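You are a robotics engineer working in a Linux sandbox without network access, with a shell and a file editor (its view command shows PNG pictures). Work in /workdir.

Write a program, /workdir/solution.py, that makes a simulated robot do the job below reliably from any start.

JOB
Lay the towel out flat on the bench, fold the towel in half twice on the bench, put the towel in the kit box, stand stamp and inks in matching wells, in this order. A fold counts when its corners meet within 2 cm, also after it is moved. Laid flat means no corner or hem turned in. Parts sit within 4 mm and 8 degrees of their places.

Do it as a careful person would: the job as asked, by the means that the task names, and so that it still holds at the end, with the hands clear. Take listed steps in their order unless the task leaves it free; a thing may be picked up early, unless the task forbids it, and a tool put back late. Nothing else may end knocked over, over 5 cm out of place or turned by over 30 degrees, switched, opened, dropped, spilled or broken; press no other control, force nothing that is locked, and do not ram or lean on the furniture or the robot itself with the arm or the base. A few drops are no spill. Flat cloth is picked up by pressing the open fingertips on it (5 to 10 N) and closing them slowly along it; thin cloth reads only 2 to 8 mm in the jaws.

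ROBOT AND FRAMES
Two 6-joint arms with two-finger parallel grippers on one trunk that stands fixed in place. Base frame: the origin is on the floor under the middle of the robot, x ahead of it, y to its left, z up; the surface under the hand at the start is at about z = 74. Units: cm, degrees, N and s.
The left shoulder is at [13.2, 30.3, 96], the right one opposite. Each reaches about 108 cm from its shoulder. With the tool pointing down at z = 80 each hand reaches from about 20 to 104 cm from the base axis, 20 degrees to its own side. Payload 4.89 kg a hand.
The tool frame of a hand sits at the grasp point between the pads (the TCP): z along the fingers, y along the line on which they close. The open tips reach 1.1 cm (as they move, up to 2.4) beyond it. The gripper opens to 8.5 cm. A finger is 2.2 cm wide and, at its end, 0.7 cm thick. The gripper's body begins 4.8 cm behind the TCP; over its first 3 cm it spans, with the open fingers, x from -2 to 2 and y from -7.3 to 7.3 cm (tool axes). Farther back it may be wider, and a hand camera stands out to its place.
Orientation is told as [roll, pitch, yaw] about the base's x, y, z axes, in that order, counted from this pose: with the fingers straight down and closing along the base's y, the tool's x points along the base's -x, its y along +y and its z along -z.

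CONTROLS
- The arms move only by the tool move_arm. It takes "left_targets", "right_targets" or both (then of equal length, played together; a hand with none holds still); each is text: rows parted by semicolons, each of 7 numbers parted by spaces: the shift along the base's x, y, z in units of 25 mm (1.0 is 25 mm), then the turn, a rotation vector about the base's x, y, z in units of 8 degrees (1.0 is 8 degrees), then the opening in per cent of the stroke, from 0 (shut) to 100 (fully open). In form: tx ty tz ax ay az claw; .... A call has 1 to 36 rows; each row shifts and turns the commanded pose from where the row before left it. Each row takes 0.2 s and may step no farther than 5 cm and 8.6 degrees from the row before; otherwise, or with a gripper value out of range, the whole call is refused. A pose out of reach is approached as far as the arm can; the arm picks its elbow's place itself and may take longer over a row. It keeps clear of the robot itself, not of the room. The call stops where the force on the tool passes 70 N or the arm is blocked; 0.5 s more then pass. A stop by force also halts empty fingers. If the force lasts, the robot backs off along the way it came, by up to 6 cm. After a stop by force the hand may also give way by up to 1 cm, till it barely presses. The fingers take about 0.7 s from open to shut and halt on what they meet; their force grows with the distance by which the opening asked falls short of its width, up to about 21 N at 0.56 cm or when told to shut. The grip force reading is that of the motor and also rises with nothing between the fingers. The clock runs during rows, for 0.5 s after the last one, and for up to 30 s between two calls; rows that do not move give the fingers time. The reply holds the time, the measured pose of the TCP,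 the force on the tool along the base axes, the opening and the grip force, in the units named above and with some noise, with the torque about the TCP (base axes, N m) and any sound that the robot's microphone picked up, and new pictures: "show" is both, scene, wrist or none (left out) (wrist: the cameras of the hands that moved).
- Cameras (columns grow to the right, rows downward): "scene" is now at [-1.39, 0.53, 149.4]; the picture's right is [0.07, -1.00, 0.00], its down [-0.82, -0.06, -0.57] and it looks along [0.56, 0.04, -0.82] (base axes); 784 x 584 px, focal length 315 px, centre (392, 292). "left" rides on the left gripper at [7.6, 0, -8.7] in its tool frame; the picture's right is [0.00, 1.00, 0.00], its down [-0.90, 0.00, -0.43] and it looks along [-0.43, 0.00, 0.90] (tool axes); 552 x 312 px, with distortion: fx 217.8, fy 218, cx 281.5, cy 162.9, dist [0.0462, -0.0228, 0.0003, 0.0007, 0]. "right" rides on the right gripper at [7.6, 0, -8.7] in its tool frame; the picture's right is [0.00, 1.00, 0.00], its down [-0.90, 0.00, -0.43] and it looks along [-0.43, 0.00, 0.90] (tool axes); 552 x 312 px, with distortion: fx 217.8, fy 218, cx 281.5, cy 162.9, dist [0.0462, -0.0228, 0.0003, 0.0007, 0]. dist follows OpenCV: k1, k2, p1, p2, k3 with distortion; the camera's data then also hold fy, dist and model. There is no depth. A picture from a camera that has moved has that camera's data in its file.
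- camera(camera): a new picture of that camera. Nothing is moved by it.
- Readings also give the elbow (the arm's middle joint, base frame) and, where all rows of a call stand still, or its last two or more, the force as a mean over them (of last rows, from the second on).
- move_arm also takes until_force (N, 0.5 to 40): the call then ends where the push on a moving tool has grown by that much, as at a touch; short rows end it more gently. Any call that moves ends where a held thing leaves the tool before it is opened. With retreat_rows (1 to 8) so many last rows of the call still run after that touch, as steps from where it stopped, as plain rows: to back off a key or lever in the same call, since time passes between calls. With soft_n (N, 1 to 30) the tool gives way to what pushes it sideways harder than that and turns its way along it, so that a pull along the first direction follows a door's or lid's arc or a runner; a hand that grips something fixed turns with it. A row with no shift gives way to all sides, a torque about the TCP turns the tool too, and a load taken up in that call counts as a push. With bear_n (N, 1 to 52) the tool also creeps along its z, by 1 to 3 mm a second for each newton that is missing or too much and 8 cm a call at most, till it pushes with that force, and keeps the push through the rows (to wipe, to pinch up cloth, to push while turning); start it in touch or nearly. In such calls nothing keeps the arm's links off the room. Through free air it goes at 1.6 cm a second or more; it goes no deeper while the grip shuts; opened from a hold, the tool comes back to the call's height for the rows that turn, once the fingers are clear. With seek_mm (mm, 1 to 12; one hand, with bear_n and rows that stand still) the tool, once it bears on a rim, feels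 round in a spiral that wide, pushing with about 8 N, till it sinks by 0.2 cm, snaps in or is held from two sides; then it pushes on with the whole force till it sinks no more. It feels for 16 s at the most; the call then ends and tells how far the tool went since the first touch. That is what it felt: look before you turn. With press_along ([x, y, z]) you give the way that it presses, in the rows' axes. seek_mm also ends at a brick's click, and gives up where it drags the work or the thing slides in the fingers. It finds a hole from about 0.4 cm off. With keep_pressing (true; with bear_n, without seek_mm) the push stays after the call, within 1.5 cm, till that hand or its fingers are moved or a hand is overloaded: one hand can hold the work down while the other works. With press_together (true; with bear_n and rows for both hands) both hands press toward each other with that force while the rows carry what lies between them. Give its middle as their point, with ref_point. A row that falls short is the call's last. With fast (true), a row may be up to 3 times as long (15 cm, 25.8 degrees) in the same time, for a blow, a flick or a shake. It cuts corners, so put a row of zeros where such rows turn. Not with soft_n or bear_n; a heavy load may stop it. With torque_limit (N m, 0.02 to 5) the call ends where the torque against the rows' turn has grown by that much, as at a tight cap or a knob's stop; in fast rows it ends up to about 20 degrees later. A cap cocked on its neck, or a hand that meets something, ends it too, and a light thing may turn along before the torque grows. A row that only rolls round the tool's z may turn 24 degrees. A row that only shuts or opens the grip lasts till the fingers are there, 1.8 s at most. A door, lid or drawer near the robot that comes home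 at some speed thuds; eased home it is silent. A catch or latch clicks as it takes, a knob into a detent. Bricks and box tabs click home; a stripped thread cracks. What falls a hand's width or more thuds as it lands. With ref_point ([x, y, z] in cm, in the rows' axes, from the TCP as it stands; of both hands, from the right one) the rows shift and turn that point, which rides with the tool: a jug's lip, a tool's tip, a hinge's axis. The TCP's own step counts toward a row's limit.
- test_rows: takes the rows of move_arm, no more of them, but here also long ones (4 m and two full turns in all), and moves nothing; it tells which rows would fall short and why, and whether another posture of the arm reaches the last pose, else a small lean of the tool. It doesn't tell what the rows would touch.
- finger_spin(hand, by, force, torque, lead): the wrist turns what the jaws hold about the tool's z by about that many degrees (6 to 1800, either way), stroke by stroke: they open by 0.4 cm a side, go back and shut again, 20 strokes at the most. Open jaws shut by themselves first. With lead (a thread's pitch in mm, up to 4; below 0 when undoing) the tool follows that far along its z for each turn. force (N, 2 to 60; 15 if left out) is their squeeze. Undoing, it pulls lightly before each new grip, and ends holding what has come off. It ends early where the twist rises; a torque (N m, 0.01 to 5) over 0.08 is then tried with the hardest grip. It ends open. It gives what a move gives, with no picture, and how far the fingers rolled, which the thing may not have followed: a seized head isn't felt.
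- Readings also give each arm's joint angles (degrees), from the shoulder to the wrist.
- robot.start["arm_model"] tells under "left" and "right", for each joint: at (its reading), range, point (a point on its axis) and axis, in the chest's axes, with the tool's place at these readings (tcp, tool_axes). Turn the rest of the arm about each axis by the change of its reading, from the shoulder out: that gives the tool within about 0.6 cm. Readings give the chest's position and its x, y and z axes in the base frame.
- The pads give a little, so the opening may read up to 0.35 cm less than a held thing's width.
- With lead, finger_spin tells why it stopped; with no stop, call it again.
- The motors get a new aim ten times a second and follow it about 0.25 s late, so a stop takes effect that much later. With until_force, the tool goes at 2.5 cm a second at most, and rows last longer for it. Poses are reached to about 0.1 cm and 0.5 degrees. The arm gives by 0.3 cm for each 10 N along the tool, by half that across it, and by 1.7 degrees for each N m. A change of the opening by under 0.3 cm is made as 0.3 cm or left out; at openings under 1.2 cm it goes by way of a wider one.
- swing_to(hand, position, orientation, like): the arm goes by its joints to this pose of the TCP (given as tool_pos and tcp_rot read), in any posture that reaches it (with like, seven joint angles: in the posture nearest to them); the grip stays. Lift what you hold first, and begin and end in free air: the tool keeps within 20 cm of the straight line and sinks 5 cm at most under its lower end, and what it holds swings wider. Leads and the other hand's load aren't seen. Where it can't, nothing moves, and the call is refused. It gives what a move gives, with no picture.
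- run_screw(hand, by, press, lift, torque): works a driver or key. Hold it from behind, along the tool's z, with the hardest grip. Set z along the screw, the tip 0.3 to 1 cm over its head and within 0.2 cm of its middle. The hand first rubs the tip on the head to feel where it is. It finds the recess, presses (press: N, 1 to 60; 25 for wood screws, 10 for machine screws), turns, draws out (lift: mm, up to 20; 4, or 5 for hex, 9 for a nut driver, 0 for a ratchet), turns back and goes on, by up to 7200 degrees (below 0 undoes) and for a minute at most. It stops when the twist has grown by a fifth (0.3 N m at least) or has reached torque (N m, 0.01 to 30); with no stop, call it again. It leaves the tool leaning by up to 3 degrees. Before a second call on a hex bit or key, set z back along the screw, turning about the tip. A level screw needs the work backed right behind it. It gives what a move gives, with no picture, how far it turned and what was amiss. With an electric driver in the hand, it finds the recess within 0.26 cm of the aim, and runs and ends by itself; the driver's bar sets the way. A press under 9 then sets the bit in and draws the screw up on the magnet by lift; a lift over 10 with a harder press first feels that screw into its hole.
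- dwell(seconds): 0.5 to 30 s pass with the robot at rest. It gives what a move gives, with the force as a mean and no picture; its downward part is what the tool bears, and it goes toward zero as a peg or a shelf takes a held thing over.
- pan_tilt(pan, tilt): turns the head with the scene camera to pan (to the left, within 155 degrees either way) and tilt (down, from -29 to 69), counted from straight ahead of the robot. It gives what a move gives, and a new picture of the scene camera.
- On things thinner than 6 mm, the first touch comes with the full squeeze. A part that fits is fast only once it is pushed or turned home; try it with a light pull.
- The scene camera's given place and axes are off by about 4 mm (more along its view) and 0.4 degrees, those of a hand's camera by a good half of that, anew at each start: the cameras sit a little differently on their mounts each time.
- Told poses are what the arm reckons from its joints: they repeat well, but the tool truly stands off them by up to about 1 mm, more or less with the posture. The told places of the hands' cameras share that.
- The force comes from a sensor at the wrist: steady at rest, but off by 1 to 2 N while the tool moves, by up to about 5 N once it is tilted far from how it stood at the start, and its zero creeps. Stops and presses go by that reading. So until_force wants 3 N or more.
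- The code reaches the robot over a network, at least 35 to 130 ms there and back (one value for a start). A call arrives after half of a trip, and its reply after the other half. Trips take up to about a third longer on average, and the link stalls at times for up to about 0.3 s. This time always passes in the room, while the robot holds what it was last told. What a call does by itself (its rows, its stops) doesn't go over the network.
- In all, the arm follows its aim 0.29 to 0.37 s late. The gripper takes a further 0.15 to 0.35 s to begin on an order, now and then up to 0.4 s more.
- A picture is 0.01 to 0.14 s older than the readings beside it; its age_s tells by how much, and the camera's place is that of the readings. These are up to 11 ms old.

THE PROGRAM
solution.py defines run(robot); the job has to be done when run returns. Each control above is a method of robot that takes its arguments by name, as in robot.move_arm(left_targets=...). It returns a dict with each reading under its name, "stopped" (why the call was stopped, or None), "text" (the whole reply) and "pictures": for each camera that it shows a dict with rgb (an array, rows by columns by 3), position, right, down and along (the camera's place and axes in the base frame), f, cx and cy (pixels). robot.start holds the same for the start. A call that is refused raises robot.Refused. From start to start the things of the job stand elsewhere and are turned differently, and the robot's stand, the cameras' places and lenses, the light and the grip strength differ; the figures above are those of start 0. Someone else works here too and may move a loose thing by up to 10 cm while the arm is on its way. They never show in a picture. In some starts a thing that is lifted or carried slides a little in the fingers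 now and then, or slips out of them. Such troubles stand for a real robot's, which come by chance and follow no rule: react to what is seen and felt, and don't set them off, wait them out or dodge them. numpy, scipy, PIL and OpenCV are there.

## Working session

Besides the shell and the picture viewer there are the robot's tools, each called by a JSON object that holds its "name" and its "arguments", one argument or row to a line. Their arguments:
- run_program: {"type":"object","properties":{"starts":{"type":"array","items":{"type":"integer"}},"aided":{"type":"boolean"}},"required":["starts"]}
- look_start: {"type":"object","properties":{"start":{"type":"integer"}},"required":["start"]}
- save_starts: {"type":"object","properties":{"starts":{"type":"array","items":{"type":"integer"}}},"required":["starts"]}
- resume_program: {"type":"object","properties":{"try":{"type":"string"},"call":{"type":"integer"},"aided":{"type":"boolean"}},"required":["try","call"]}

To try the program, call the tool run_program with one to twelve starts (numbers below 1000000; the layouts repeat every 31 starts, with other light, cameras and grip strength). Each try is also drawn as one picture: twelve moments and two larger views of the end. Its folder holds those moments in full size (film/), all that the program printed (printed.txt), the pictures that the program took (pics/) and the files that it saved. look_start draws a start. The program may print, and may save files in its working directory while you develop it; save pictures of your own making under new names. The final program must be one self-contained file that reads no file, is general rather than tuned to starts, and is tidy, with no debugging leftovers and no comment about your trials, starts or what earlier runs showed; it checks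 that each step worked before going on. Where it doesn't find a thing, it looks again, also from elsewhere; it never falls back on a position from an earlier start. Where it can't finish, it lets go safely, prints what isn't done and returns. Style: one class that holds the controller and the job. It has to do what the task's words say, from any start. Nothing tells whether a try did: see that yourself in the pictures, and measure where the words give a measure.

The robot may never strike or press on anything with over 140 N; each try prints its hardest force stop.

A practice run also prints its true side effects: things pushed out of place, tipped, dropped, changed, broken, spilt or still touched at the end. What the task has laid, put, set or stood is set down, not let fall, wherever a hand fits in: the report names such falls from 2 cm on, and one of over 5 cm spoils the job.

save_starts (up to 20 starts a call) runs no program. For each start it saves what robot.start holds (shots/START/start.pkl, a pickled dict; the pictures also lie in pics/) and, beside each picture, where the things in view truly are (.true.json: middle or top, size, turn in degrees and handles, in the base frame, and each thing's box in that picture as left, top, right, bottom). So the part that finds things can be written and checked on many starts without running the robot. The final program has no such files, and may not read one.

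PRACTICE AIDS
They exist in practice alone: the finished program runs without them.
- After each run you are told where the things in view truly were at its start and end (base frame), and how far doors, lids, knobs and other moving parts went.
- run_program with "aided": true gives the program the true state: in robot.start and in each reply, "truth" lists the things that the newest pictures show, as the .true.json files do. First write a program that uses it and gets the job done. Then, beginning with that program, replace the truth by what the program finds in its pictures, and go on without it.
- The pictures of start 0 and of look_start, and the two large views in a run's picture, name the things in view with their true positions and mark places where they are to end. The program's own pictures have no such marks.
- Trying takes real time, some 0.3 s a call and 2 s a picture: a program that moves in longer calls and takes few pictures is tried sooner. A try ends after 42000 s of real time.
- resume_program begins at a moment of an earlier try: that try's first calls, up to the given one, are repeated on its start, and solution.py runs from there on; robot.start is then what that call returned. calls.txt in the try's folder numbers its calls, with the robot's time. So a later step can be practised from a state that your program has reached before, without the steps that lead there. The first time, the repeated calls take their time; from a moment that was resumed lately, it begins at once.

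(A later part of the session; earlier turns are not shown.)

```bash
cd /workdir; cat src/40_towel_see.py; cat dev/r3.py dev/v.py; cat dev/gaps.py; cat dev/g.sh
```

```text
    # ------------------------------------------------------------------ seeing the towel

    def cloth_layers(self, picture):
        """The picture repainted in three layers: what is not wood, what surely is, and the stripes."""
        rgb = cv2.GaussianBlur(picture.rgb, (0, 0), 0.9)
        warmth = self.warmth(rgb)
        calm = cv2.GaussianBlur(warmth, (0, 0), 1.0)
        wood = ndimage.binary_erosion(calm > WOOD_WARMTH - 0.11)
        seeds = np.int32(wood + 2 * ndimage.binary_erosion(calm < WOOD_WARMTH - 0.28))
        relief = np.dstack([100 + 350 * warmth, 120 * np.log(rgb[..., 2] + 30) - 430, 0 * warmth])
        labels = cv2.watershed(np.uint8(np.clip(relief, 0, 255)), seeds)[1:-1, 1:-1]
        cloth = np.pad((labels == 2) + 0.5 * (labels < 0), 1, mode="edge")
        layers = np.float32(np.dstack([cloth, wood, np.log(picture.rgb[..., 0] + 10)]))
        return self.changed(picture, rgb=layers)

    def silhouette(self, pictures, near, half, cell):
        """The towel's outline from above, and where it runs out of sight; None if it isn't seen."""
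        grid = self.grid_around(near, half, cell, BENCH_Z + 0.25)
        inside = self.on_bench(grid.points)
        cloth, weights, weave = 0.0, 0.0, 0.0
        for picture in pictures:
            layers, valid = self.sample(self.cloth_layers(picture), grid.points)
            top = np.uint8(inside > 3.5)
            wood = cv2.findNonZero(np.uint8(valid & (layers[..., 1] > 0.5) & (inside > -4)))
            if wood is not None:
                cv2.fillConvexPoly(top, cv2.convexHull(wood), 1)
            ray = grid.points - picture.position
            weight = valid * ray[..., 2] ** 4 / (ray ** 2).sum(axis=2) ** 4
            cloth += weight * layers[..., 0] * top
            weights += weight
            weave += weight * self.weave_of(layers, cell)
        mask = ndimage.binary_fill_holes(self.largest(self.tidied(cloth > 0.5 * weights, 1, 1)))
        area = mask.sum() * cell ** 2
        if area < 0.7 * half:
            return None
        contour = max(cv2.findContours(np.uint8(mask), cv2.RETR_EXTERNAL, cv2.CHAIN_APPROX_NONE)[0],
                      key=len)[:, 0, ::-1]
        outline = self.evened(grid.origin + cell * contour)
        unseen = np.pad(weights[1:-1, 1:-1] == 0, 1, constant_values=True)
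        unseen = np.float32(ndimage.binary_dilation(unseen, iterations=4))
        return SimpleNamespace(outline=outline, cut=self.read(grid, unseen, outline) > 0, area=area,
                               centre=grid.points[mask][:, :2].mean(axis=0), grid=grid,
                               pictures=pictures,
                               weave=ndimage.gaussian_filter(weave, 1.5 / cell))

    def weave_of(self, layers, cell):
        """Which way the stripes run, as complex numbers whose phase is four times their angle."""
        slope = np.dstack(np.gradient(cv2.GaussianBlur(layers[..., 2], (0, 0), 0.2 / cell))) @ [1, 1j]
        within = cv2.erode(np.uint8(layers[..., 0] > 0.5), self.disc(round(0.9 / cell)))
        return within * abs(slope) * np.exp(4j * np.angle(slope))

    def runs_with_weave(self, shape, start, end):
        """Near 1 if the stripes beside a line follow it all the way, as by an uncovered hem."""
        line, aside = np.linspace(start, end, 24)[3:-3], self.leftward(self.unit(end - start))
        weave = self.read(shape.grid, shape.weave, [line + 2.5 * aside, line - 2.5 * aside])
        agreement = weave * np.exp(-4j * np.radians(self.heading(end - start)))
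        return float((agreement.real / (abs(weave) + 0.03 * abs(weave).max() + 1e-30)).mean(axis=1).max())

    @staticmethod
    def evened(contour):
        """A closed contour, smoothed, running anticlockwise in even steps."""
        if cv2.contourArea(np.float32(contour), oriented=True) < 0:
            contour = contour[::-1]
        contour = ndimage.gaussian_filter1d(contour, 1.0, axis=0, mode="wrap")
        contour = np.vstack([contour, contour[0]])
        way = np.concatenate([[0], np.cumsum(np.linalg.norm(np.diff(contour, axis=0), axis=1))])
        steps = np.arange(0, way[-1], OUTLINE_STEP)
        return np.column_stack([np.interp(steps, way, column) for column in contour.T])

    def tips_of(self, shape):
        """The points of an outline, each with its outward way and how like a corner it is."""
        def arms(length):
            count = round(length / OUTLINE_STEP)
            return (self.unit(np.roll(shape.outline, sign * count, axis=0) - shape.outline)
                    for sign in (1, -1))

        def angles(length):
            back, on = arms(length)
            return np.degrees(np.arctan2(*back.T[::-1]) - np.arctan2(*on.T[::-1])) % 360

        angle = (angles(1.4) + angles(3.0)) / 2
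        out = self.unit(np.subtract(*arms(3.0)) @ [[0, 1], [-1, 0]])
        span = round(5 / OUTLINE_STEP)
        peaks = ((angle == ndimage.minimum_filter1d(angle, span, mode="wrap")) & (angle < 160)
                 & ~ndimage.maximum_filter1d(shape.cut, span, mode="wrap"))
        return [SimpleNamespace(point=shape.outline[i], out=out[i], angle=angle[i], hem=None,
                                blunt=np.clip((0.6 * angle[i] + 0.4 * wide - 100) / 25, 0, 3))
                for i, wide in zip(np.flatnonzero(peaks), angles(8.0)[peaks])]

    def look_at(self, target, distance, yaws=(-90, 0, 90)):
        """A picture of a place on the bench, by the left hand unless that is far from it."""
        spans = {hand: self.gap(target, self.arms[hand].base) for hand in HANDS}
        hand = "left" if 30 < spans["left"] < max(85, spans["right"] + 8) else "right"
        self.travel({hand: self.viewpoint(hand, target, distance, yaws)}, opening=STROKE)
        return self.picture(hand)

    def find_towel(self, distance=52):
        """The whole outline of the towel, from as many pictures as that takes."""
        near = self.towel_near
        for _ in range(2):
            pictures, target = [], near + [0.0, (distance - 36) / 2]
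            for _ in range(4):
                pictures.append(self.look_at(target, distance))
                shape = self.silhouette(pictures, near, 55, 0.15)
                if shape is None or shape.cut.sum() < 4:
                    break
                hidden = shape.outline[shape.cut]
                worst = max(hidden, key=lambda p: min(self.gap(p, one.position) for one in pictures))
                target = 0.7 * worst + 0.3 * shape.centre
            if shape is not None:
                self.towel_near = shape.centre
                return shape
            near = self.map_room().towel
        raise RuntimeError("the towel was not found")

    def overhead(self, hand, point, yaw):
        """The pose whose camera stands straight above a point, or as nearly as the arm allows."""
        outward = self.unit(point - self.arms[hand].base[:2])
        for strain in range(50):
            pose = self.at(point, 0.0, yaw, 3 * min(strain, 12) * outward)
            pose[:3] = np.append(point - max(strain - 12, 0) * outward, BENCH_Z + 25)
            pose[:3] -= self.turn_of(pose).apply(CAMERA_MOUNT)
            if self.posture(hand, pose).spare > 1.2:
                break
        return pose

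    def scan(self, shape):
        """An outline seen anew from above its corners, where raised cloth can't hide a gap."""
        pictures, hands_at = [], self.pose("left")[:2] + self.pose("right")[:2]
        for pair in sorted(self.corners_of(shape).values(),
                           key=lambda pair: self.gap(pair["left"].point + pair["right"].point, hands_at)):
            self.travel({hand: self.overhead(hand, corner.point + corner.aside, self.site.angle - 90 * SIDE[hand])
                         for hand, corner in pair.items()}, opening=STROKE)
            pictures += map(self.picture, HANDS)
        seen = self.silhouette(pictures, shape.centre, 40, 0.1)
        if seen and not seen.cut.any():
            return seen
        shape = self.find_towel()
        return self.silhouette(pictures + shape.pictures, shape.centre, 40, 0.1) or shape

    def box_round(self, shape):
        """The rectangle along an outline's sides, anticlockwise from far left, and its flaws."""
        outline = shape.outline
        rough = self.evened_corners(cv2.boxPoints(cv2.minAreaRect(np.float32(outline))))
        sides = []
        for start, end in zip(rough, np.roll(rough, -1, axis=0)):
            along = self.unit(end - start)
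            way, depth = ((outline - start) @ np.column_stack([along, self.leftward(along)])).T
            own = outline[(way > 3) & (way < self.gap(start, end) - 3) & (depth < depth.max() / 2)]
            if len(own) < 10:
                return None
            sides.append(cv2.fitLine(np.float32(own), cv2.DIST_HUBER, 0.2, 0.01, 0.01).reshape(2, 2))
        corners = np.array([self.crossing(sides[i - 1], sides[i]) for i in range(4)])
        far_left = (corners - shape.centre) @ (self.site.ahead + self.site.left)
        corners = np.roll(corners, -far_left.argmax(), axis=0)
        strays = [cv2.pointPolygonTest(np.float32(corners), tuple(point), True) for point in outline]
        return SimpleNamespace(
            corners=corners, sides=np.linalg.norm(np.roll(corners, -1, axis=0) - corners, axis=1),
            missing=np.array([np.linalg.norm(outline - corner, axis=1).min() for corner in corners]),
            stray=np.abs(strays).max())

    @staticmethod
    def evened_corners(corners):
        return corners if cv2.contourArea(corners, oriented=True) > 0 else corners[::-1]

    @staticmethod
    def crossing(first, second):
        """Where two lines, each a direction and a point, meet."""
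        way = np.linalg.lstsq(np.column_stack([first[0], -second[0]]), second[1] - first[1],
                              rcond=None)[0]
        return np.array(first[1] + way[0] * first[0], float)

    def corners_of(self, shape):
        """The corners of the rectangle round an outline, as tips by side and by hand."""
        box, corners = self.box_round(shape), {NEAR: {}, FAR: {}}
        if box is None:
            raise RuntimeError("the towel has lost its shape")
        for rank, (side, hand) in enumerate(((FAR, "left"), (NEAR, "left"),
                                             (NEAR, "right"), (FAR, "right"))):
            before, point, after = box.corners[(rank + np.arange(-1, 2)) % 4]
            aside, ahead = self.unit(point - np.roll([before, after], rank, axis=0))
            corners[side][hand] = SimpleNamespace(point=point, aside=aside, ahead=ahead,
                                                  out=self.unit(aside + ahead), hem=None,
                                                  size=box.missing[rank])
        return corners

    def misfit(self, shape, deep, wide):
        """How far an outline is from a rectangle of this size on the site: in sides, in corners."""
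        box = self.box_round(shape)
        if box is None:
            return np.inf, np.inf
        return abs(box.sides - [deep, wide, deep, wide]).max(), max(box.stray, box.missing.max())

pics=lambda j:[j.picture(h) for h in HANDS]
def _sw(j,*a):
    if j.phase!='f1': pics(j); log('>> SWEPT',j.n,j.phase,*map(j.width,HANDS))
around('pinch_crease',None,_sw); around('pinch_ridge',None,_sw)
around('stand_on_inner',None,lambda j,r,h,p,c:log('>> BARE',j.n,h,'moved %.1f'%((r-p)[:2]@j.toward(c.heading+90)*c.hem)))
def strip(j,near=(56.,24)):
    j.towel_near=np.array(near); s=j.find_towel(); k=C_(j); j.inner=np.array([k[i,2]<k[3-i,2] or k[i,2]==k[3-i,2] and i<2 for i in range(4)])
    c=j.crease_of(s,90,2); s=j.scan_strip(s,c); return j.changed(j.out_to_hem(j.crease_of(s,c.heading,2),s),sense=1)
@resumed
def run(j):
    j.box_towel(j.fold_across(strip(j)))

BAD=3.2; Dev.phase=''; ROUGH_TOLERANCE=STRIP_TOLERANCE=PAD_TOLERANCE=9; Dev.inner=None
F_=lambda v:' '.join('%4.1f'%x for x in v)
def C_(j): return np.array(j.truth['towel']['own_corners'])
def K_(j,tag):
    if 'towel' not in j.truth: return
    k=C_(j); p=j.plan; c=p.crease
    if j.phase=='f1':
        w=j.toward(p.berth.heading); A=np.array([[*w,0],[*j.leftward(w),0],[0,0,1]]); D=(k[::-1]-k)[j.inner]; s=str(r1(D@A.T)).replace(' ',''); D=D[None]
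    else:
        k=k[j.order]; D=k[:,None]-k[None]; m=(j.pose('left')+j.pose('right'))/2
        if tag=='hang': u=j.unit((j.pose('left')-m)[:2]); q=np.c_[m[2]-k[:,2],abs((k[:,:2]-m[:2])@u)+8.6]
        else:
            o,w=(c.middle,j.toward(c.heading)) if tag in('pin','start') else (p.berth.end,j.toward(p.berth.heading)); q=abs((k[:,:2]-o)@np.c_[w,j.leftward(w)])+[0,8.6]
        d=q-q.mean(0); d=q-q[1:3].mean(0); s='len %s out %s at %s'%(F_(d[:,0]),F_(d[:,1]),F_(q[1:3].mean(0)))+(' z '+F_(k[:,2]-74.1) if tag!='hang' else '')
    log('>> K',j.phase+'.'+tag,j.n,s,'| %.1f/%.1f'%(np.linalg.norm(D[...,:2],axis=2).max(),np.linalg.norm(D,axis=2).max()),'| top',round(j.truth['towel']['top_z']-74,1),'w',*[j.width(h) for h in HANDS])
    if tag=='see' and np.linalg.norm(D[...,:2],axis=2).max()>BAD: j.bad=True
def around(name,pre=None,post=None):
    f=getattr(Dev,name)
    def wrapper(self,*a,**k):
        if pre: pre(self,*a)
        r=f(self,*a,**k)
        if post: post(self,r,*a)
        return r
    setattr(Dev,name,wrapper)
I_=lambda v:str(np.round(v).astype(int).tolist()).replace(' ','')
def _pick(j,p,grasp):
    c=p.crease; j.phase={1:'f1',2:'f2',4:'bx'}[c.layers]; j.plan=p; j.leg=0; H=p.holds
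    log('>> PLAN '+{OVER_BRINK:'brink',OVER_WALL:'wall',WITH_SWING:'swing'}.get(p.berth.profile,'down')+' %s>%s c%.1f sense %d/%d span %.1f drop %.1f'%(r1([*c.middle,c.heading]),I_([*p.berth.end,p.berth.heading]),p.cost,p.sense,c.sense,c.span,c.drop),*[I_([H[0][h].turn,H[0][h].lean,H[-1][h].lean,H[-1][h].tilt]) for h in HANDS])
    if 'towel' in j.truth:
        j.picture('scene'); under=(C_(j)[:,:2]-c.middle)@j.toward(c.heading)*p.sense>0
        if c.layers==1: j.inner=under
        if c.layers==2: j.order=[int(np.argmax((j.inner==i)&(under==b))) for i,b in((0,1),(1,1),(1,0),(0,0))]; K_(j,'start')
around('pick_up',_pick,lambda j,*a:j.phase!='f1' and K_(j,'pin'))
def _post(j,*a):
    if j.phase in('f2','bx') and j.leg==0: K_(j,'hang')
    j.leg=1
around('carry',None,_post)
def _seen(j,s,*a):
    j.bad=False; K_(j,'see'); b=j.box_round(s); j.keep('shape%03d'%j.n,dict(tag=j.phase,outline=s.outline,cut=s.cut,truth=j.truth.get('towel'),end=j.plan.berth.end,heading=j.plan.berth.heading))
    if b: log('>> V',j.phase,j.n,'sides',F_(b.sides),'miss',F_(b.missing),'stray %.1f'%b.stray,'area %.0f'%s.area,'cut',s.cut.sum(),*(['depth %.1f'%j.depth_in_bay(s.outline).min()] if j.phase=='bx' else []))
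    if j.bad: raise RuntimeError('truly bad')
around('checked',_seen)
def folds(j,shape):
    j.call('pan_tilt',pan=j.heading(j.site.centre+j.box.centre),tilt=48.)
    j.box_towel(j.fold_across(j.fold_lengthwise(shape))); log('>> BOXED',j.n,round(j.state['time']))
grep -hE "^>> (G|K|PEEK|PLAN|BARE|LIFTED|SWEPT|ERR)|Error|REFUSED" runs/$1_*/log.txt | grep -v "\.pin\|\.start" | cut -c4-170; grep -E "^[0-9]+ .* (left|right|scene) $" runs/$1_*/log.txt | awk '{printf "%s%s ",$1,substr($NF,1,1)}'
```

```bash
cd /workdir; cat src/50_towel_hold.py
```

```text
    # ------------------------------------------------------------------ handling cloth

    def plan_grips(self, tips, bite=BITES[0], held=None):
        """The best way to pinch a tip with each of these hands, beside those `held`; or None."""
        options = {hand: list(self.grips_on(hand, tip, bite)) for hand, tip in tips.items()}
        options.update({hand: [grip] for hand, grip in (held or {}).items()})
        return self.cheapest(options, bite + 0.8)

    def grips_on(self, hand, tip, bite):
        """The ways to pinch a tip that leave the wrist free to turn it as far as planned.

        One finger stands on the cloth and the other sweeps the tip toward it.
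        """
        now, hem = self.pose(hand)[3], tip.hem
        for swing in (0, 15, -15, 30, -30, 42, -42):
            out = self.toward(self.heading(tip.out) + swing)
            across, turns, slant = self.leftward(out), np.zeros(2), 0.0
            if hem:
                slant = np.clip(np.degrees(np.arcsin(SIDE[hand] * out @ hem.left)), 0, 60)
                turns += hem.turn + self.wrap(self.heading(hem.out) - self.heading(out))
                turns[1] += hem.way * SIDE[hand] * slant
            inset = 2.2 * np.sin(np.radians(swing)) * min(abs(swing) / 45, 1)
            middle = tip.point + inset * across - (bite - 0.8) / 2 * out
            for pose in self.stances(hand, middle, out, 2.0, bite + 0.8):
                twist = abs(self.posture(hand, pose).twist + turns).max()
                if twist < WRIST_RANGE:
                    cost = (abs(swing) / 30 + (np.hypot(*pose[4:6]) / 30) ** 2 + twist / 600
                            + abs(pose[3] - now) / 900)
                    yield SimpleNamespace(pose=pose, out=out, bite=bite, cost=cost, tip=tip, slant=slant,
                                          hung_yaw=pose[3] + turns[0], last_yaw=pose[3] + turns[1])

    def was_laid(self, tip):
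        return any(self.gap(tip.point, place) < 6.5 for place in self.laid)

    def stances(self, hand, middle, out, roll, opening, ways=(1,)):
        """The poses that set both fingertips on the bench round a point, one further `out`.

        They lean across the jaws, away from the arm's base (way 1) or toward it (way -1).
        """
        feet = middle + np.outer((-1, 0, 1), (opening / 2 + 0.4) * out)
        if self.footing(feet) < 1.7:
            return
        outward = self.leftward(out)
        outward *= np.sign(outward @ (middle - self.arms[hand].base[:2]))
        for yaw, way in product(self.heading(out) + np.array([-90, 90]), ways):
            lean, across = 0 if way > 0 else 7, way * outward
            while lean < MAX_LEAN:
                heel = min(lean / 12, 1.0) * across
                pose = self.at(middle + heel, BENCH_Z, yaw, lean * across - roll * out)
                easy = self.comfortable(hand, self.shifted(pose, z=BENCH_Z + 2))
                if easy and self.headroom(pose, opening) > 0.5:
                    yield self.unwound(hand, pose)
                lean += 7 if easy or way < 0 or not lean else 2

    def close_up(self, grips):
        """For each hand, a closer look at the tip that it is about to pinch."""
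        poses = {hand: self.viewpoint(hand, grip.tip.point - grip.tip.out, 22, [grip.pose[3]])
                 for hand, grip in grips.items()}
        self.travel(poses, over=BENCH_Z + 8, opening=STROKE)
        return {hand: self.same_tip(self.silhouette([self.picture(hand)], grip.tip.point, 13, 0.07),
                                    grip.tip) for hand, grip in grips.items()}

    def same_tip(self, shape, tip, within=4.0):
        """A tip seen before, moved to where a closer view shows it."""
        tips = [other for other in (self.tips_of(shape) if shape else [])
                if self.gap(other.point, tip.point) < within and other.out @ tip.out > 0.2]
        if not tips:
            raise RuntimeError("the towel is not where it was")
        same = min(tips, key=lambda other: other.blunt + self.gap(other.point, tip.point) / 3)
        return self.changed(tip, point=same.point, out=tip.out if same.out @ tip.out > 0.85 else same.out)

    def pinch(self, grips, thickness=0.0):
        """Press the open fingertips on the cloth and shut them, the inner one staying in place."""
        self.touch_down({hand: grip.pose for hand, grip in grips.items()},
                        {hand: grip.bite + 0.8 for hand, grip in grips.items()})
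        force, rows = (10, 10) if thickness else (8, 7)
        self.stroke({hand: grip.out for hand, grip in grips.items()}, 0.0, force, (4, rows, 3),
                    thickness)
        self.lift(grips, 1.5, step=1.0)

    def touch_down(self, poses, openings):
        """Bring the hands over these poses and lower each until its fingertips rest there."""
        self.opening.update(openings)
        self.travel({hand: self.shifted(pose, z=BENCH_Z + 2.8) for hand, pose in poses.items()},
                    over=BENCH_Z + 9)
        self.settle(poses)

    def settle(self, poses):
        for hand, pose in poses.items():
            self.move({hand: [self.shifted(pose, z=BENCH_Z - 1.2)]}, step=0.4, ease=1, until_force=3.5)

    def stroke(self, ways, opening, force, timing, thickness=0.0):
        """Bear on the cloth and move the jaws, one finger staying put and one going its way.

        `timing` counts the rows before, during and after the jaws' motion.
        """
        before, during, after = timing
        rows = {}
        for hand, way in ways.items():
            widths = np.linspace(self.opening[hand], opening, during + 1)
            widths = np.pad(widths, (before, after), "edge")
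            shifts = widths / 2 - 0.005 * (-1) ** np.arange(len(widths))
            sinking = self.shortening(np.maximum(widths, widths[0]))
            changes = np.column_stack([np.outer(shifts, way), -sinking, 0 * widths,
                                       -np.outer(self.roll_over(thickness, widths), way)])
            rows[hand] = self.rows_along(hand, self.pose(hand) + changes - changes[0])
            rows[hand][:, 6] = 100 * widths[1:] / STROKE
            self.opening[hand] = opening
        stopped = self.send(rows, bear_n=force)["stopped"]
        if stopped and during > 3 and any(abs(self.width(hand) - opening) > 1.2 for hand in ways):
            self.opening.update({hand: self.width(hand) for hand in ways})
            self.stroke(ways, opening, force, (before, during - 2, after), thickness)

    @staticmethod
    def roll_over(step, opening):
        """The roll that sets the outer fingertip lower than the inner one by this step."""
        return np.minimum(np.degrees(step / (opening + 0.7)), 16 * abs(step))

    @staticmethod
    def shortening(opening):
        """How far the fingertips draw back as the jaws open."""
        return 1.3 * (np.maximum(opening, 0) / STROKE) ** 2.5

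    def lift(self, hands, by, **options):
        return self.move({hand: [self.raised(self.pose(hand), by)] for hand in hands}, **options)

    def holding(self):
        return [hand for hand in HANDS if self.opening[hand] == 0 and self.width(hand) > 0.06]

    def carry(self, paths, **options):
        """A move with cloth in the hands, which must still be there afterwards."""
        self.go(paths, **options)
        if set(paths) - set(self.holding()):
            raise RuntimeError("the towel slipped from a hand")

    def laying_pose(self, hand, point, z, yaw, out):
        """A pose for setting an edge down with the fingers sloping along the cloth."""
        other, now = OTHER[hand], self.posture(hand, self.pose(hand)).twist
        beside = self.shifted(self.risen(other, z), point - self.pose(hand)[:2], z)
        for slope in (35, 28, 20, 10, 0):
            pose = self.leaned(hand, self.at(point, z, yaw, -slope * out))
            twist = now + self.wrap(self.posture(hand, pose).twist - now)
            excess = twist - np.clip(twist, -WRIST_RANGE, WRIST_RANGE)
            pose[3] -= excess
            if (abs(excess) < 12 and not self.posture(hand, pose).cramped
                    and not self.overhang(hand, self.shifted(pose, 2.5 * out))
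                    and self.room_between({hand: pose, other: beside}) > ARM_GAP
                    and min(self.headroom(self.shifted(pose, by), 1.6) for by in (0, 2 * out)) > 0.7):
                break
        return pose

    def release(self, outs, draw=3.5):
        """Open the hands and draw them out from under the cloth."""
        self.set_jaws(outs, 1.6)
        poses = {hand: self.pose(hand) for hand in outs}
        self.move({hand: [self.shifted(pose, (draw - 1) * outs[hand], pose[2] + 0.5),
                          self.shifted(pose, draw * outs[hand], pose[2] + 3),
                          self.at(pose[:2] + draw * outs[hand], BENCH_Z + 8, pose[3])]
                   for hand, pose in poses.items()}, step=2.5)
        self.shake_off(outs)

    def release_corners(self, hem, ahead):
        """Let go of two laid corners; one whose tip is doubled under is left standing."""
        outs = {hand: self.toward(self.pose(hand)[3] + 90) for hand in HANDS}
        outs = {hand: hem.way * np.sign(out @ ahead) * out for hand, out in outs.items()}
        self.laid = [self.pose(hand)[:2] + 1.3 * outs[hand] for hand in HANDS]
        tucked = [hand for hand in HANDS if self.width(hand) > DOUBLED and hem.way == hem.side]
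        if tucked:
            self.move({hand: [self.at(self.pose(hand)[:2] + 0.7 * outs[hand], BENCH_Z + 0.5,
                                      self.pose(hand)[3])] for hand in tucked})
        self.release({hand: out * (hand not in tucked) for hand, out in outs.items()})

    def shake_off(self, hands):
        """Open wide before rising, so that no cloth stays draped on a finger."""
        self.set_jaws(hands, STROKE)
        self.lift(hands, 5)

    def put_down(self):
        """Lower whatever cloth is held onto the bench and take the hands away."""
        poses = {hand: self.pose(hand) for hand in self.holding()}
        if any(pose[2] > BENCH_Z + (20 if self.elbow_room(pose[:2]) > 22 else 5) for pose in poses.values()):
            self.heap(max(poses, key=self.width))
        elif poses:
            self.move({hand: [self.shifted(pose, z=max(self.ground(pose, 3.0), BENCH_Z) + 3)]
                       for hand, pose in poses.items()}, step=3.0)
        self.set_jaws(HANDS, 3.0)
        self.move({hand: [self.risen(hand, BENCH_Z + 8)] for hand in HANDS})
        self.shake_off(HANDS)

    def heap(self, hand):
        """Carry the towel in one hand to the nearest free part of the bench, and lower it there."""
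        pose, points = self.risen(hand, BENCH_Z + 52), self.bench.grid.points[..., :2]
        cost = np.linalg.norm(points - pose[:2], axis=2)
        cost += 9 * np.maximum(16 - np.minimum(self.bench.clear, self.bench.inside), 0)
        for arm in (self.arms["left"], self.arms[hand]):
            cost += 9 * np.maximum(abs(np.linalg.norm(points - arm.base[:2], axis=2) - 65) - 25, 0)
        self.towel_near = points.reshape(-1, 2)[cost.argmin()]
        path = [pose, *(self.at(self.towel_near, z, pose[3]) for z in (pose[2], BENCH_Z + 4))]
        self.set_jaws([OTHER[hand]], STROKE)
        self.make_way(hand, path)
        self.move({hand: path}, step=3.0, ease=6)

    # ------------------------------------------------------------------ laying the towel flat

    def lay_flat(self):
        """Work on the towel until its outline is the whole rectangle, and give that outline.

        What is folded on top is scooped outward; what is tucked under comes on top when the
        towel is turned over.
        """
        areas, tolerance = [], 0.95
        for _ in range(30):
            try:
                shape = self.find_towel()
                if self.lies_open(shape):
                    shape, flat = self.smooth_out(shape, tolerance)
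                    if flat:
                        return self.square_up(shape)
                    tolerance = min(tolerance + 0.05, 1.3)
                areas.append(shape.area)
                stuck = len(areas) > 4 and max(areas[-4:]) < 1.03 * max(areas[:-4])
                pairs = [] if stuck and shape.area < 0.9 * TOWEL_AREA else self.likely_pairs(shape)
                if (pairs and pairs[0].doubt < 3 and not self.best_pair(pairs[:1])
                        and any(self.tug(shape, tip) for tip in pairs[0].ends)):
                    continue
                grips = self.best_pair(pairs)
                if grips:
                    self.spread(grips)
                else:
                    areas = []
                    self.draw_out(shape)
            except RuntimeError:
                self.put_down()
        raise RuntimeError("the towel would not lie flat")

    def lies_open(self, shape):
        sides, corners = self.misfit(shape, TOWEL_SHORT, TOWEL_LONG)
        return sides < 3.6 and corners < 4.2

    def draw_out(self, shape):
        """Take the likeliest corner in the left hand and trail the towel out from it."""
        def cost(grip):
            return (grip.tip.angle / 30 + 0.3 * grip.cost + 2 * self.misses_at(grip.tip)
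                    - self.gap(grip.tip.point, shape.centre) / 8)

        grips = [grip for tip in self.tips_of(shape) if self.clearance(tip.point) > 1.5
                 for grip in self.grips_on("left", tip, BITES[0])]
        if grips:
            self.take({"left": min(grips, key=cost)}, (3.4, 4.2, 5.4))
            self.trail()
        else:
            self.fetch(shape)

    def fetch(self, shape):
        """Take the towel by its middle and set it down where its corners can be got at."""
        grips = [SimpleNamespace(hand=hand, pose=pose, out=out, bite=6.0)
                 for hand in HANDS for out in self.toward(np.arange(0, 180, 30)).T
                 for pose in self.stances(hand, shape.centre, out, 0.0, 6.8)]
        grip = min(grips, key=lambda grip: np.hypot(*grip.pose[4:6]) + abs(grip.pose[3]) / 30, default=None)
        if grip is None:
            raise RuntimeError("the towel is out of reach")
        self.make_way(grip.hand, [grip.pose, self.raised(grip.pose, 45)])
        self.pinch({grip.hand: grip})
        self.lift([grip.hand], 45, step=3.0)
        self.put_down()

    def misses_at(self, tip):
        return sum(self.gap(tip.point, point) < 3 for point in self.misses)

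    def take(self, grips, bites=BITES):
        """Look closely and pinch, again where a hand gets no firm hold.  Gives the grips made."""
        held = {}
        for bite in bites:
            self.misses += [grip.tip.point for hand, grip in grips.items() if hand not in held]
            tips = self.close_up({hand: grip for hand, grip in grips.items() if hand not in held})
            grips = self.plan_grips(tips, bite, held) or self.plan_grips(
                {hand: self.changed(tip, point=tip.point - tip.out) for hand, tip in tips.items()}, bite, held)
            if grips is None:
                self.misses += 3 * [tip.point for tip in tips.values()]
                break
            self.pinch({hand: grips[hand] for hand in tips})
            held = {hand: grip for hand, grip in grips.items() if self.width(hand) > FIRM}
            if len(held) == len(grips):
                self.misses = []
                return grips
            self.release({hand: grip.out for hand, grip in grips.items() if hand not in held})
        raise RuntimeError("a corner could not be pinched")

    def trail(self):
        """Let the towel hang from the left hand, then lay it in a line toward the right one."""
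        def merit(line):
            spans = {hand: np.linalg.norm(line - arm.base[:2], axis=1)
                     for hand, arm in self.arms.items()}
            room = np.minimum(self.clearance(line), self.on_bench(line) + 1) - TRAIL_WIDTHS
            return 0.25 * self.gap(line[0], line[-1]) + min(
                2, room.min(), 90 - spans["left"][0], 95 - spans["left"][-1], 95 - spans["right"][-1])

        heads = [self.on_site(ahead, left) for ahead in (-9, -4, 1, 6) for left in (-29, -25, -21)]
        ways = [length * self.toward(self.site.angle + turn)
                for turn in (90, 80, 100, 70, 110, 60, 50) for length in (57, 52, 46)]
        tail, *_, head = max((np.linspace(head + way, head, len(TRAIL_WIDTHS))
                              for way in ways for head in heads), key=merit)
        start = self.pose("left")
        yaw = start[3] + np.clip(self.wrap(self.heading(head - tail) + 90 - start[3], 180), -60, 60)
        yaw = np.clip(yaw, -130, 110)
        high = BENCH_Z + TOWEL_DIAGONAL + 8
        rise = [self.shifted(start, z=high), self.at(tail, high, yaw), self.at(tail, high - 8, yaw)]
        self.make_way("left", rise + [self.at(head, BENCH_Z + 1.5, yaw)])
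        self.carry({"left": rise}, step=4.0, ease=6)
        self.carry({"left": [self.at(head, BENCH_Z + 1.5, yaw)]}, step=3.0, ease=5)
        self.release({"left": self.unit(head - tail)})
        self.towel_near, self.laid = self.site.centre, [head]

    def plan_pair(self, tips, way):
        """Grips on the two ends of what may be a hem, to lay it near or far; or None."""
        left = self.unit(tips["left"].point - tips["right"].point)
        ahead = -self.leftward(left)
        side = FAR if (tips["left"].out + tips["right"].out) @ ahead > 0 else NEAR
        hem = SimpleNamespace(left=left, out=side * ahead, side=side, way=way,
                              turn=self.wrap(self.heading(self.site.left) - self.heading(left)))
        return self.plan_grips({hand: self.changed(tip, hem=hem) for hand, tip in tips.items()})

    def doubt(self, shape, first, second):
        """How unlikely two tips are to be the ends of a long hem or, less useful, of a diagonal."""
        span, share = self.gap(first.point, second.point), shape.area / TOWEL_AREA
        beside = (shape.outline - first.point) @ self.leftward(self.unit(second.point - first.point))
        as_hem = (max(TOWEL_LONG - 4 - span, 3 * (span - TOWEL_LONG - 0.5), 0) / 4
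                  + max(min(beside.max(), -beside.min()) - 3, 0) / (16 if share > 0.5 else 6)
                  + 1.6 * (0.7 - self.runs_with_weave(shape, first.point, second.point))
                  + 2 * (share < 0.33))
        as_diagonal = 1.7 + 2 * (share > 0.5) + max(TOWEL_DIAGONAL - 7 - span, 0) / 4
        return min(as_hem, as_diagonal) + sum(0.8 * tip.blunt + 0.2 * self.misses_at(tip)
                                              for tip in (first, second))

    def likely_pairs(self, shape):
        """Pairs of tips to spread the towel by, the most promising first; rather not those just laid."""
        pairs, wide_open = [], shape.area > 0.65 * TOWEL_AREA
        for ends in combinations([tip for tip in self.tips_of(shape) if tip.angle < 147], 2):
            first, second = (tip.point for tip in ends)
            if (self.gap(first, second) > TOWEL_SHORT + 3
                    or wide_open and abs((first - second) @ self.site.left) > TOWEL_SHORT - 2):
                nearness = (shape.centre - (first + second) / 2) @ self.site.ahead
                doubt = self.doubt(shape, *ends) + wide_open * nearness / 20
                pairs.append(SimpleNamespace(ends=ends, doubt=doubt + 1.5 * all(map(self.was_laid, ends))))
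        return sorted(pairs, key=lambda pair: pair.doubt)

    def best_pair(self, pairs):
        """Grips on the most promising pair of tips that the hands can take; or None."""
        best, least = None, 4.5
        for pair in pairs:
            for left, right in permutations(pair.ends):
                if pair.doubt > least or self.unit(left.point - right.point) @ self.site.left < -0.2:
                    continue
                grips = self.plan_pair({"left": left, "right": right}, NEAR)
                if grips:
                    cost = pair.doubt + 0.1 * sum(grip.cost for grip in grips.values())
                    if cost < least:
                        best, least = grips, cost
        return best

    def tug(self, shape, tip):
        """Draw a tip toward the site if no hand has room or reach for it.  True if that was done."""
        reach = min(self.gap(tip.point, arm.base) for arm in self.arms.values())
        if (self.elbow_room(tip.point + tip.out) > 3 and reach < 95) or self.misses_at(tip) > 1:
            return False
        self.misses.append(tip.point)
        way = self.unit(self.site.centre - tip.point)
        for depth, share, hand in product((13, 9), (0.0, 0.5, 1.0), HANDS):
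            track = tip.point + depth * self.unit((1 - share) * way - share * tip.out) + np.outer((0, 6), way)
            if (cv2.pointPolygonTest(np.float32(shape.outline), tuple(track[0]), True) > 3
                    and self.elbow_room(track).min() > 3 and self.shove({hand: track})):
                return True
        return False

    def tauten(self, most, shares):
        """Draw the hands apart until the cloth pulls.  Gives the span at which it is just taut."""
        across = (self.pose("left") - self.pose("right"))[:2]
        extra = most * self.unit(across) - across
        self.move({hand: [self.shifted(self.pose(hand), SIDE[hand] * share * extra)]
                   for hand, share in shares.items()},
                  step=0.4 * max(shares.values()) ** 1.5, ease=1, until_force=3)
        return self.gap(*map(self.pose, HANDS)) - 1.2

    def spread(self, grips):
        """Hang the towel from two corners, pull it taut, and lay it on the site."""
        grips = self.take(grips)
        hem, starts = grips["left"].tip.hem, {hand: self.pose(hand) for hand in HANDS}
        span = self.gap(*starts.values()) - 1.5
        aside, paths = min(span - TOWEL_LONG + 5, 0) / 2, {}
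        for hand, grip in grips.items():
            hung = self.at(self.on_site(0, aside + SIDE[hand] * span / 2), BENCH_Z, grip.hung_yaw)
            paths[hand] = self.arc(starts[hand], hung, ((0.2, 20), (1, TOWEL_SHORT + 4)))
        self.carry(paths, step=3.5, ease=6)
        span = self.tauten(TOWEL_DIAGONAL, {"left": 1.0, "right": 0.0})
        if self.holding() == ["left"] or (span < TOWEL_SHORT and len(self.holding()) == 2):
            self.set_jaws(["right"], STROKE)
            self.trail()
            return
        berth = self.berth(grips, span)
        self.fling(grips, span, berth)
        for hand, grip in grips.items():
            places = berth.middle + SIDE[hand] * np.outer(np.arange(span / 2, 12, -0.5), berth.left)
            out = -self.toward(self.heading(berth.ahead) - SIDE[hand] * grip.slant)
            place = next((place for place in places if self.elbow_room(place + 3 * out) > 2.6), places[-1])
            last = self.laying_pose(hand, place, BENCH_Z + 1.0, grip.last_yaw + berth.turn, out)
            free = self.clearance(np.linspace(self.pose(hand), last, 12)[4:]).min() > 2.0
            paths[hand] = self.arc(self.pose(hand), last, ((0.89, 3.0) if free else (1, 8.0), (1, 1.0)))
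        self.carry(paths, step=2.5, ease=3)
        self.release_corners(hem, berth.ahead)
        self.towel_near = self.site.centre
        if span < TOWEL_LONG and hem.side == FAR:
            self.iron([SimpleNamespace(point=place, size=1.0, out=self.unit(SIDE[hand] * berth.left - berth.ahead))
                       for hand, place in zip(HANDS, self.laid)])

    def berth(self, grips, span):
        """Where to lay the line between the hands: a hem on the site, a diagonal where it has room."""
        def placed(drop, turn=0, ahead=0, left=0):
            angle = self.site.angle + turn
            return SimpleNamespace(middle=self.on_site(ahead, left) + (PAD_SHORT - drop) * self.toward(angle),
                                   ahead=self.toward(angle), left=self.toward(angle + 90), turn=turn, drop=drop)

        def trouble(berth):
            margins = []
            for hand, grip in grips.items():
                tips = berth.middle + [SIDE[hand] * (span / 2 + 2.5) * berth.left,
                                       SIDE[hand] * 9 * berth.left + berth.drop * berth.ahead]
                twist = self.posture(hand, self.at(tips[0], BENCH_Z, 0.0)).twist + grip.last_yaw + berth.turn
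                margins += [*self.elbow_room(tips) - 4, (WRIST_RANGE - abs(twist)) / 2,
                            *0.6 * (102 - np.linalg.norm(tips - self.arms[hand].base[:2], axis=1))]
            return np.exp(-0.6 * np.array(margins)).sum() + abs(berth.turn) / 60

        if span < TOWEL_LONG:
            return placed(TOWEL_SHORT - 2.2)
        return min((placed(TOWEL_AREA / TOWEL_DIAGONAL, *change)
                    for change in product(range(-28, 15, 7), range(-6, 10, 3), range(-6, 10, 3))), key=trouble)

    def fling(self, grips, span, berth):
        """Swing the hanging towel out and back down, so that its free hem lands trailing."""
        reach = min(berth.drop + 6.5, self.bench.depth - 8 - berth.middle @ self.bench.back)
        paths = {}
        for hand, grip in grips.items():
            place = berth.middle + reach * berth.ahead + SIDE[hand] * (span - 0.6) / 2 * berth.left
            farthest = self.allowed(hand, self.at(place, BENCH_Z + berth.drop + 4.3, grip.hung_yaw + berth.turn))
            paths[hand] = [self.raised(self.shifted(farthest, ahead * berth.ahead), up) for ahead, up in FLING]
        self.carry({hand: path[:1] for hand, path in paths.items()}, step=3.0, ease=5)
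        self.play({hand: self.pose(hand) + path[1:] - path[0] for hand, path in paths.items()},
                  [1] * (len(FLING) - 1), fast=True)
```

```bash
cd /workdir && python3 - <<'E' && dev/build.sh dev/harness.py dev/gaps.py dev/saved.py dev/r3.py dev/v.py
import sys; sys.path.insert(0,'dev')
from ed import *
sub('60_fold.py',"shape = self.silhouette([self.picture(hand)], pose, 13, 0.07)\n        inset","shape = self.silhouette([self.picture(hand)], pose, 30, 0.1)\n        inset")
sub('00_head.py',"BARING = 2.0 ","BARING = 2.3 ")
E
```

```text
(no output)
```

{"name": "resume_program", "arguments": {
  "try": "147_start223",
  "call": 99,
  "aided": true
}}

```text
start 223: the program ran to its end; ended at 395 s after 56 calls; force stops 0; side effects: none; picture: runs/154_start223/film.png
truly, at the start (base frame, cm): towel middle [79.7, 32.9, 76.8], its own corners [[80.4, 46.1, 74.1], [85.2, 31.4, 74.1], [64.9, 29.6, 74.1], [82.0, 40.7, 78.9]], 17% lying open; bench top [87.3, -24.5, 74.0], turned -90.0 degrees; kit box top [63.8, -16.2, 74.5], turned -90.0 degrees; dot stamp middle [67.1, -43.4, 77.6], turned -81.0 degrees; red ink pot middle [74.3, -41.4, 76.9], turned -80.0 degrees; yellow ink pot middle [61.3, -43.8, 76.9], turned -80.0 degrees; green ink pot middle [54.8, -45.0, 76.9], turned -80.0 degrees; blue ink pot middle [80.8, -40.2, 76.9], turned -80.0 degrees; ink tray middle [67.8, -42.6, 74.5], turned -80.0 degrees; kit box middle [63.8, -19.5, 75.8], turned -90.0 degrees
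truly, at the end (base frame, cm): towel middle [63.9, -16.6, 74.9], its own corners [[53.4, -7.4, 74.9], [53.2, -8.2, 74.6], [51.6, -9.5, 74.6], [51.5, -9.9, 74.8]], 27% lying open; bench top [87.3, -24.5, 74.0], turned -90.0 degrees; kit box top [64.0, -16.2, 74.5], turned -90.0 degrees; dot stamp middle [67.1, -43.4, 77.6], turned -81.0 degrees; red ink pot middle [74.3, -41.4, 76.9], turned -80.0 degrees; yellow ink pot middle [61.3, -43.8, 76.9], turned -80.0 degrees; green ink pot middle [54.8, -45.0, 76.9], turned -80.0 degrees; blue ink pot middle [80.8, -40.2, 76.9], turned -80.0 degrees; kit box middle [64.0, -19.5, 75.8], turned -90.0 degrees; ink tray middle [67.8, -42.6, 74.5], turned -80.0 degrees
```

```bash
cd /workdir; bash dev/g.sh 154
```

```text
PLAN brink [55.8, 23.9, 89.8]>[70,9,0] c2.0 sense 1/1 span 14.4 drop 21.6 [-90,-7,-7,30] [90,7,7,30]
BARE 18 left moved -2.4
SWEPT 26 f2 0.56 0.8
K f2.hang 28 len -2.2  0.2 -0.2 -1.6 out  0.7 -0.6  0.6  1.9 at 20.9 16.9 | 2.5/3.1 | top 26.9 w 0.52 0.32
K f2.see 33 len -1.8  0.2 -0.2 -1.7 out  0.8 -0.5  0.5  1.6 at 20.4 18.3 z  0.0  0.0  0.1  0.4 | 2.8/2.8 | top 2.9 w 8.52 5.04
PLAN wall [70.7, 9.2, -7.7]>[74,-16,0] c0.3 sense 1/1 span 15.3 drop 21.7 [-90,0,0,10] [90,0,0,10]
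BARE 38 left moved -0.0
SWEPT 46 bx 0.68 0.76
K bx.hang 48 len -1.7  0.0 -0.0 -2.2 out  1.5  0.1 -0.1  2.6 at 23.8 14.3 | 2.8/3.6 | top 28.7 w 0.24 0.6
K bx.see 56 len -1.6 -0.0  0.0 -1.8 out  1.5  0.2 -0.2  2.3 at 22.6 15.2 z  0.5  0.5  0.7  0.8 | 3.1/3.1 | top 3.5 w 8.52 5.0
2l 5l 7l 8r 9s 18l 25l 26r 33l 35r 36s 38l 45l 46r 53r 56l 
```

```bash
cd /workdir; cat dev/top.py | head -30; grep -E "^(1[0-9]|2[0-9]) " runs/154_start223/log.txt | cut -c1-200; python3 dev/top.py 51,24,8 154_223:18
```

```text
# rectified views with a 1 cm ruler: python3 dev/top.py X,Y,HALF 152_223:18 ...
import sys,json,glob,pickle,numpy as np,cv2
sys.path.insert(0,'dev'); from t5 import recs
ims=[]
for a in sys.argv[1:]:
    if ':' not in a: X,Y,h=map(float,a.split(',')); continue
    r,n=a.split(':'); d='runs/%s_start%s'%tuple(r.split('_')); n=int(n); S=list(recs(d))
    K=np.array([s for s in S if s[0]==n][0][3].get('towel',{}).get('own_corners',[]))
    cams=[s[0] for s in S if s[1] in('camera','pan_tilt')]; P=sorted(glob.glob(d+'/pics/*.png'))[-len(cams):]
    p=P[max(i for i,c in enumerate(cams) if c<=n)]; J=json.load(open(p[:-4]+'.json')); im=cv2.imread(p)
    A=np.array([J['right'],J['down'],J['along']]); c=np.array([X,Y]) if X else np.round(J['position'][:2]); N=400; s=N/2/h
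    g=np.dstack([*np.mgrid[c[0]+h:c[0]-h:N*1j,c[1]+h:c[1]-h:N*1j],np.full((N,N),74.25)])
    pr=lambda X:cv2.projectPoints(((X.reshape(-1,3)-J['position'])@A.T),np.zeros(3),np.zeros(3),np.array([[J['f'],0,J['cx']-.5],[0,J.get('fy',J['f']),J['cy']-.5],[0,0,1]]),np.array(J.get('dist',[0]*5),float))[0]
    o=cv2.remap(im,pr(g).reshape(N,N,2).astype('f'),None,cv2.INTER_CUBIC)
    for k in K: cv2.circle(o,(int((c[1]+h-k[1])*s),int((c[0]+h-k[0])*s)),3,(255,0,255))
    for x in range(int(c[0]-h),int(c[0]+h)+1):
        v=int((c[0]+h-x)*s); cv2.line(o,(N//2-2,v),(N//2+2,v),(0,0,255))
        if x%5==0: cv2.putText(o,str(x),(N//2+4,v+4),0,.35,(0,0,255))
    cv2.putText(o,a,(3,12),0,.45,(0,0,0)); ims.append(o)
m=min(len(ims),4)
while len(ims)%m: ims.append(0*ims[0])
cv2.imwrite('tmp/a.png',np.vstack([np.hstack(ims[i:i+m]) for i in range(0,len(ims),m)]))
10 t272 r25 bare_hem/touch_down/travel  l[54.5,23.9,76.8,-0.4,6.9,-0.2] F[-0.1,-0.1,1.1] w2.6 
11 t275 r29 bare_hem/touch_down/settle  l[54.6,23.9,74.3,0.1,6.9,0.4] F[0.6,-0.1,1.5] w2.6 stopped in row 9 (left hand): the force on the tool changed by as much as was asked; the c
12 t283 r65 stand_on_inner/bare_hem/stroke  l[54.6,24.0,74.3,0.2,6.9,0.1] F[1.0,-0.1,8.1] w0.56 
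13 t286 r75 pick_up/stand_on_inner/bare_hem  l[56.9,23.9,74.5,-0.4,7.3,0.1] F[-0.5,0.0,3.2] w0.2 
14 t287 r80 stand_on_inner/bare_hem/set_jaws  l[56.9,23.9,74.4,-0.4,7.3,0.1] F[-0.1,0.3,0.1] w2.0 
15 t289 r83 stand_on_inner/bare_hem/lift  l[56.8,23.9,79.4,-0.4,7.3,0.1] F[0.1,0.0,-0.5] w2.0 
16 t293 r85 stand_on_inner/travel/make_way  r[47.9,-38.0,100.0,-0.1,0.2,-0.0] F[0.4,0.3,-0.8] w8.52 
17 t294 r86 pick_up/stand_on_inner/travel  l[56.2,24.0,87.9,-0.3,-0.2,-0.2] F[-0.3,0.6,0.3] w8.52 
18 t294 r87 lift_and_lay/pick_up/stand_on_inner left 
19 t300 r90 lift_and_lay/pick_up/travel  l[50.8,35.9,87.0,-0.3,3.5,0.1] F[-0.1,-0.3,-0.1] w4.64 r[63.0,11.8,86.9,179.7,-3.3,-0.1] F[-0.3,0.2,-0.3] w4.64 
20 t302 r91 fold_across/lift_and_lay/pick_up  l[50.9,24.0,80.9,-0.3,6.7,0.1] F[0.3,0.8,0.0] w4.64 r[63.0,23.9,81.0,179.9,-7.2,0.1] F[-0.1,0.8,-0.2] w4.64 
21 t304 r92 lift_and_lay/pick_up/pinch_ridge  l[50.9,24.0,76.5,-0.3,7.1,0.1] F[0.0,-0.5,0.1] w4.24 r[62.9,23.9,76.5,179.9,-6.8,0.0] F[-0.1,1.1,-0.8] w4.24 
22 t306 r95 pick_up/pinch_ridge/settle  l[51.0,24.0,74.2,-0.3,7.1,0.1] F[0.0,0.0,1.9] w4.24 stopped in row 9 (left hand): the force on the tool changed by as much as was asked; the c
23 t308 r102 pick_up/pinch_ridge/settle  r[63.0,24.0,74.1,179.9,-6.8,0.1] F[-0.3,1.2,1.0] w4.24 stopped in row 9 (right hand): the force on the tool changed by as much as was asked; the 
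24 t318 r150 pick_up/pinch_ridge/stroke  l[51.0,23.9,74.4,0.1,7.3,-0.2] F[1.1,-0.2,4.5] w0.56 r[63.0,24.1,74.3,179.9,-6.9,0.1] F[0.8,1.8,10.3] w0.8 
25 t318 r151 fold_across/lift_and_lay/pick_up left 
26 t318 r152 fold_across/lift_and_lay/pick_up right 
27 t320 r164 fold_across/lift_and_lay/fly  l[50.9,23.9,79.6,0.2,6.8,-0.3] F[-0.4,-0.5,0.1] w0.52 r[62.9,23.9,79.4,179.9,-6.9,0.1] F[0.0,0.4,-0.7] w0.32 
28 t327 r198 lift_and_lay/fly/carry  l[41.8,15.9,97.6,-90.4,0.2,-7.2] F[0.4,-0.5,0.2] w0.52 r[41.8,3.8,97.6,89.9,-0.2,7.1] F[-0.4,1.0,-1.1] w0.32 
29 t334 r240 fly/draw_down/carry  l[70.3,15.9,75.4,-88.2,-29.7,-7.2] F[-0.1,-0.7,0.4] w0.52 r[70.4,3.7,75.3,88.0,-29.7,7.3] F[-1.1,2.2,-0.4] w0.32 
```

View /workdir/tmp/a.png

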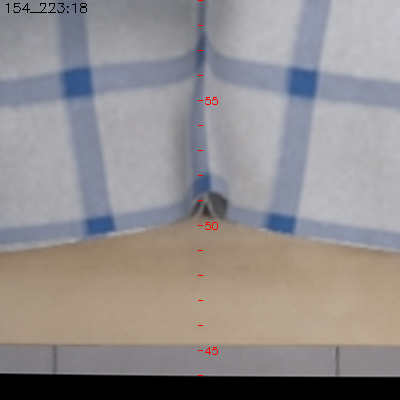

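```bash
cd /workdir; grep -il "underlap" dev/*.py src_bak_*/*.py tmp/*.py 2>/dev/null | head; grep -il underlap runs/*/log.txt 2>/dev/null | head; for r in 146 147 148 149; do grep -H "K f1.see" runs/${r}_*/log.txt | awk '{print $1,$5}' | sed 's/runs.//; s/_start/_/; s/.log.txt:>>//' | awk '{a[$1]=$2} END{for(k in a) printf "%s %s\n",k,a[k]}'; done | head -40; cat dev/z.py; cat dev/k.sh; cat dev/keys.py | head -20
```

```text
src_bak_139/00_head.py
src_bak_140/00_head.py
src_bak_140/60_fold.py
146_187 [[0.2,0.3,1.3],[-0.1,-0.2,0.2]]
146_201 [[0.5,0.2,0.5],[-3.7,0.6,0.1]]
146_151 [[-0.3,0.7,1.3],[-0.4,0.2,0.3]]
146_125 [[-0.5,-0.5,0.0],[-0.6,-0.1,0.4]]
146_97 [[-0.6,0.3,0.0],[-0.6,0.1,0.2]]
146_223 [[0.3,0.1,1.0],[-1.3,1.4,0.6]]
146_182 [[-8.9,-2.8,0.0],[-0.7,-1.6,0.0]]
146_224 [[-0.2,-0.0,0.5],[-0.5,-0.2,0.0]]
146_215 [[0.2,-0.1,0.8],[-0.0,0.3,0.2]]
146_156 [[-0.4,0.8,1.2],[-0.5,0.6,0.1]]
146_217 [[-0.4,-0.2,0.4],[-0.0,-0.2,0.7]]
147_223 [[0.3,-0.4,1.0],[0.1,0.2,0.2]]
147_182 [[0.1,0.3,1.3],[-0.5,0.4,0.7]]
147_215 [[1.0,1.2,1.6],[-0.1,0.3,0.7]]
147_156 [[-0.3,0.5,0.2],[-0.2,0.8,0.1]]
147_187 [[0.2,0.6,1.1],[-0.1,-0.1,0.1]]
147_97 [[-0.1,0.1,0.2],[0.0,-0.2,0.1]]
147_201 [[0.1,-1.0,0.4],[-0.1,-0.9,0.4]]
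147_151 [[0.2,-1.0,0.2],[0.4,-0.2,0.1]]
147_125 [[1.3,1.2,2.6],[-0.0,0.1,0.2]]
@guarded
def run(j):
    P=j.robot.start['pictures']['scene']['position']; D=np.linalg.norm(np.array(KEYS)-P,axis=1); j.idx=int(D.argmin() if D.min()<.03 else abs(P[0])*100+.5); j.var=j.idx%len(VARS); log('>> VAR',j.var); exec(VARS[j.var][1],globals())
    j.survey(); log('>> @site',j.site.centre,j.site.angle)
    try:
        j.phase=''; shape=j.lay_flat(); log('>> FLAT',j.n,'%d'%j.state['time']); folds(j,shape)
    except RuntimeError as e: log('>> ERR',j.n,str(e)[:100])
    except Late: log('>> ERR late')
class Late(Exception): pass
def _limited(self,*a):
    if not self.phase and self.state['time']>FLAT_BY: raise Late()
FLAT_BY=230
around('find_towel',_limited)
def _skew(j,s,*a):
    b=j.box_round(s); k=C_(j)
    if b: log('>> SKEW',j.n,'seen %+.1f %+.1f'%(j.gap(*b.corners[[0,2]])-58.49,j.gap(*b.corners[[1,3]])-58.49),'true %+.1f %+.1f'%(j.gap(k[0],k[2])-58.49,j.gap(k[1],k[3])-58.49),'top %.1f'%(j.truth['towel']['top_z']-74),'miss',F_(b.missing))
around('scan',None,_skew)
def _lifted(j,r,poses,way):
    if j.phase!='f2': return
    a,b=poses
    j.go({h:[j.shifted(poses[h],z=79)] for h in HANDS},step=1.); j.picture(b); log('>> LIFTED',j.n,b,j.width(b),j.width(a))
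_so=Dev.smooth_out
Dev.smooth_out=lambda j,s,t:_so(j,s,max(t,LAX))
LAX=0
Dev.limit=760
FLAT_BY=450
for d in /workdir/runs/$1_start*; do echo "== ${d##*start}"; grep -E "^>> (${2:-VAR|PLAN|K |LIFTED|ERR|FLAT})" $d/log.txt | cut -c4-170 | awk '{k=$1" "$2; if(k=="K f1.see"&&!s++)next; print}' | sed 's/  */ /g'; done
import sys,glob,json
K=[]
for s in sys.argv[1:]:
    f=sorted(glob.glob('/workdir/runs/*_start%s/pics/000_scene.json'%s)); K.append(json.load(open(f[-1]))['position'] if f else [0,0,0])
print('KEYS=%r'%K)
```

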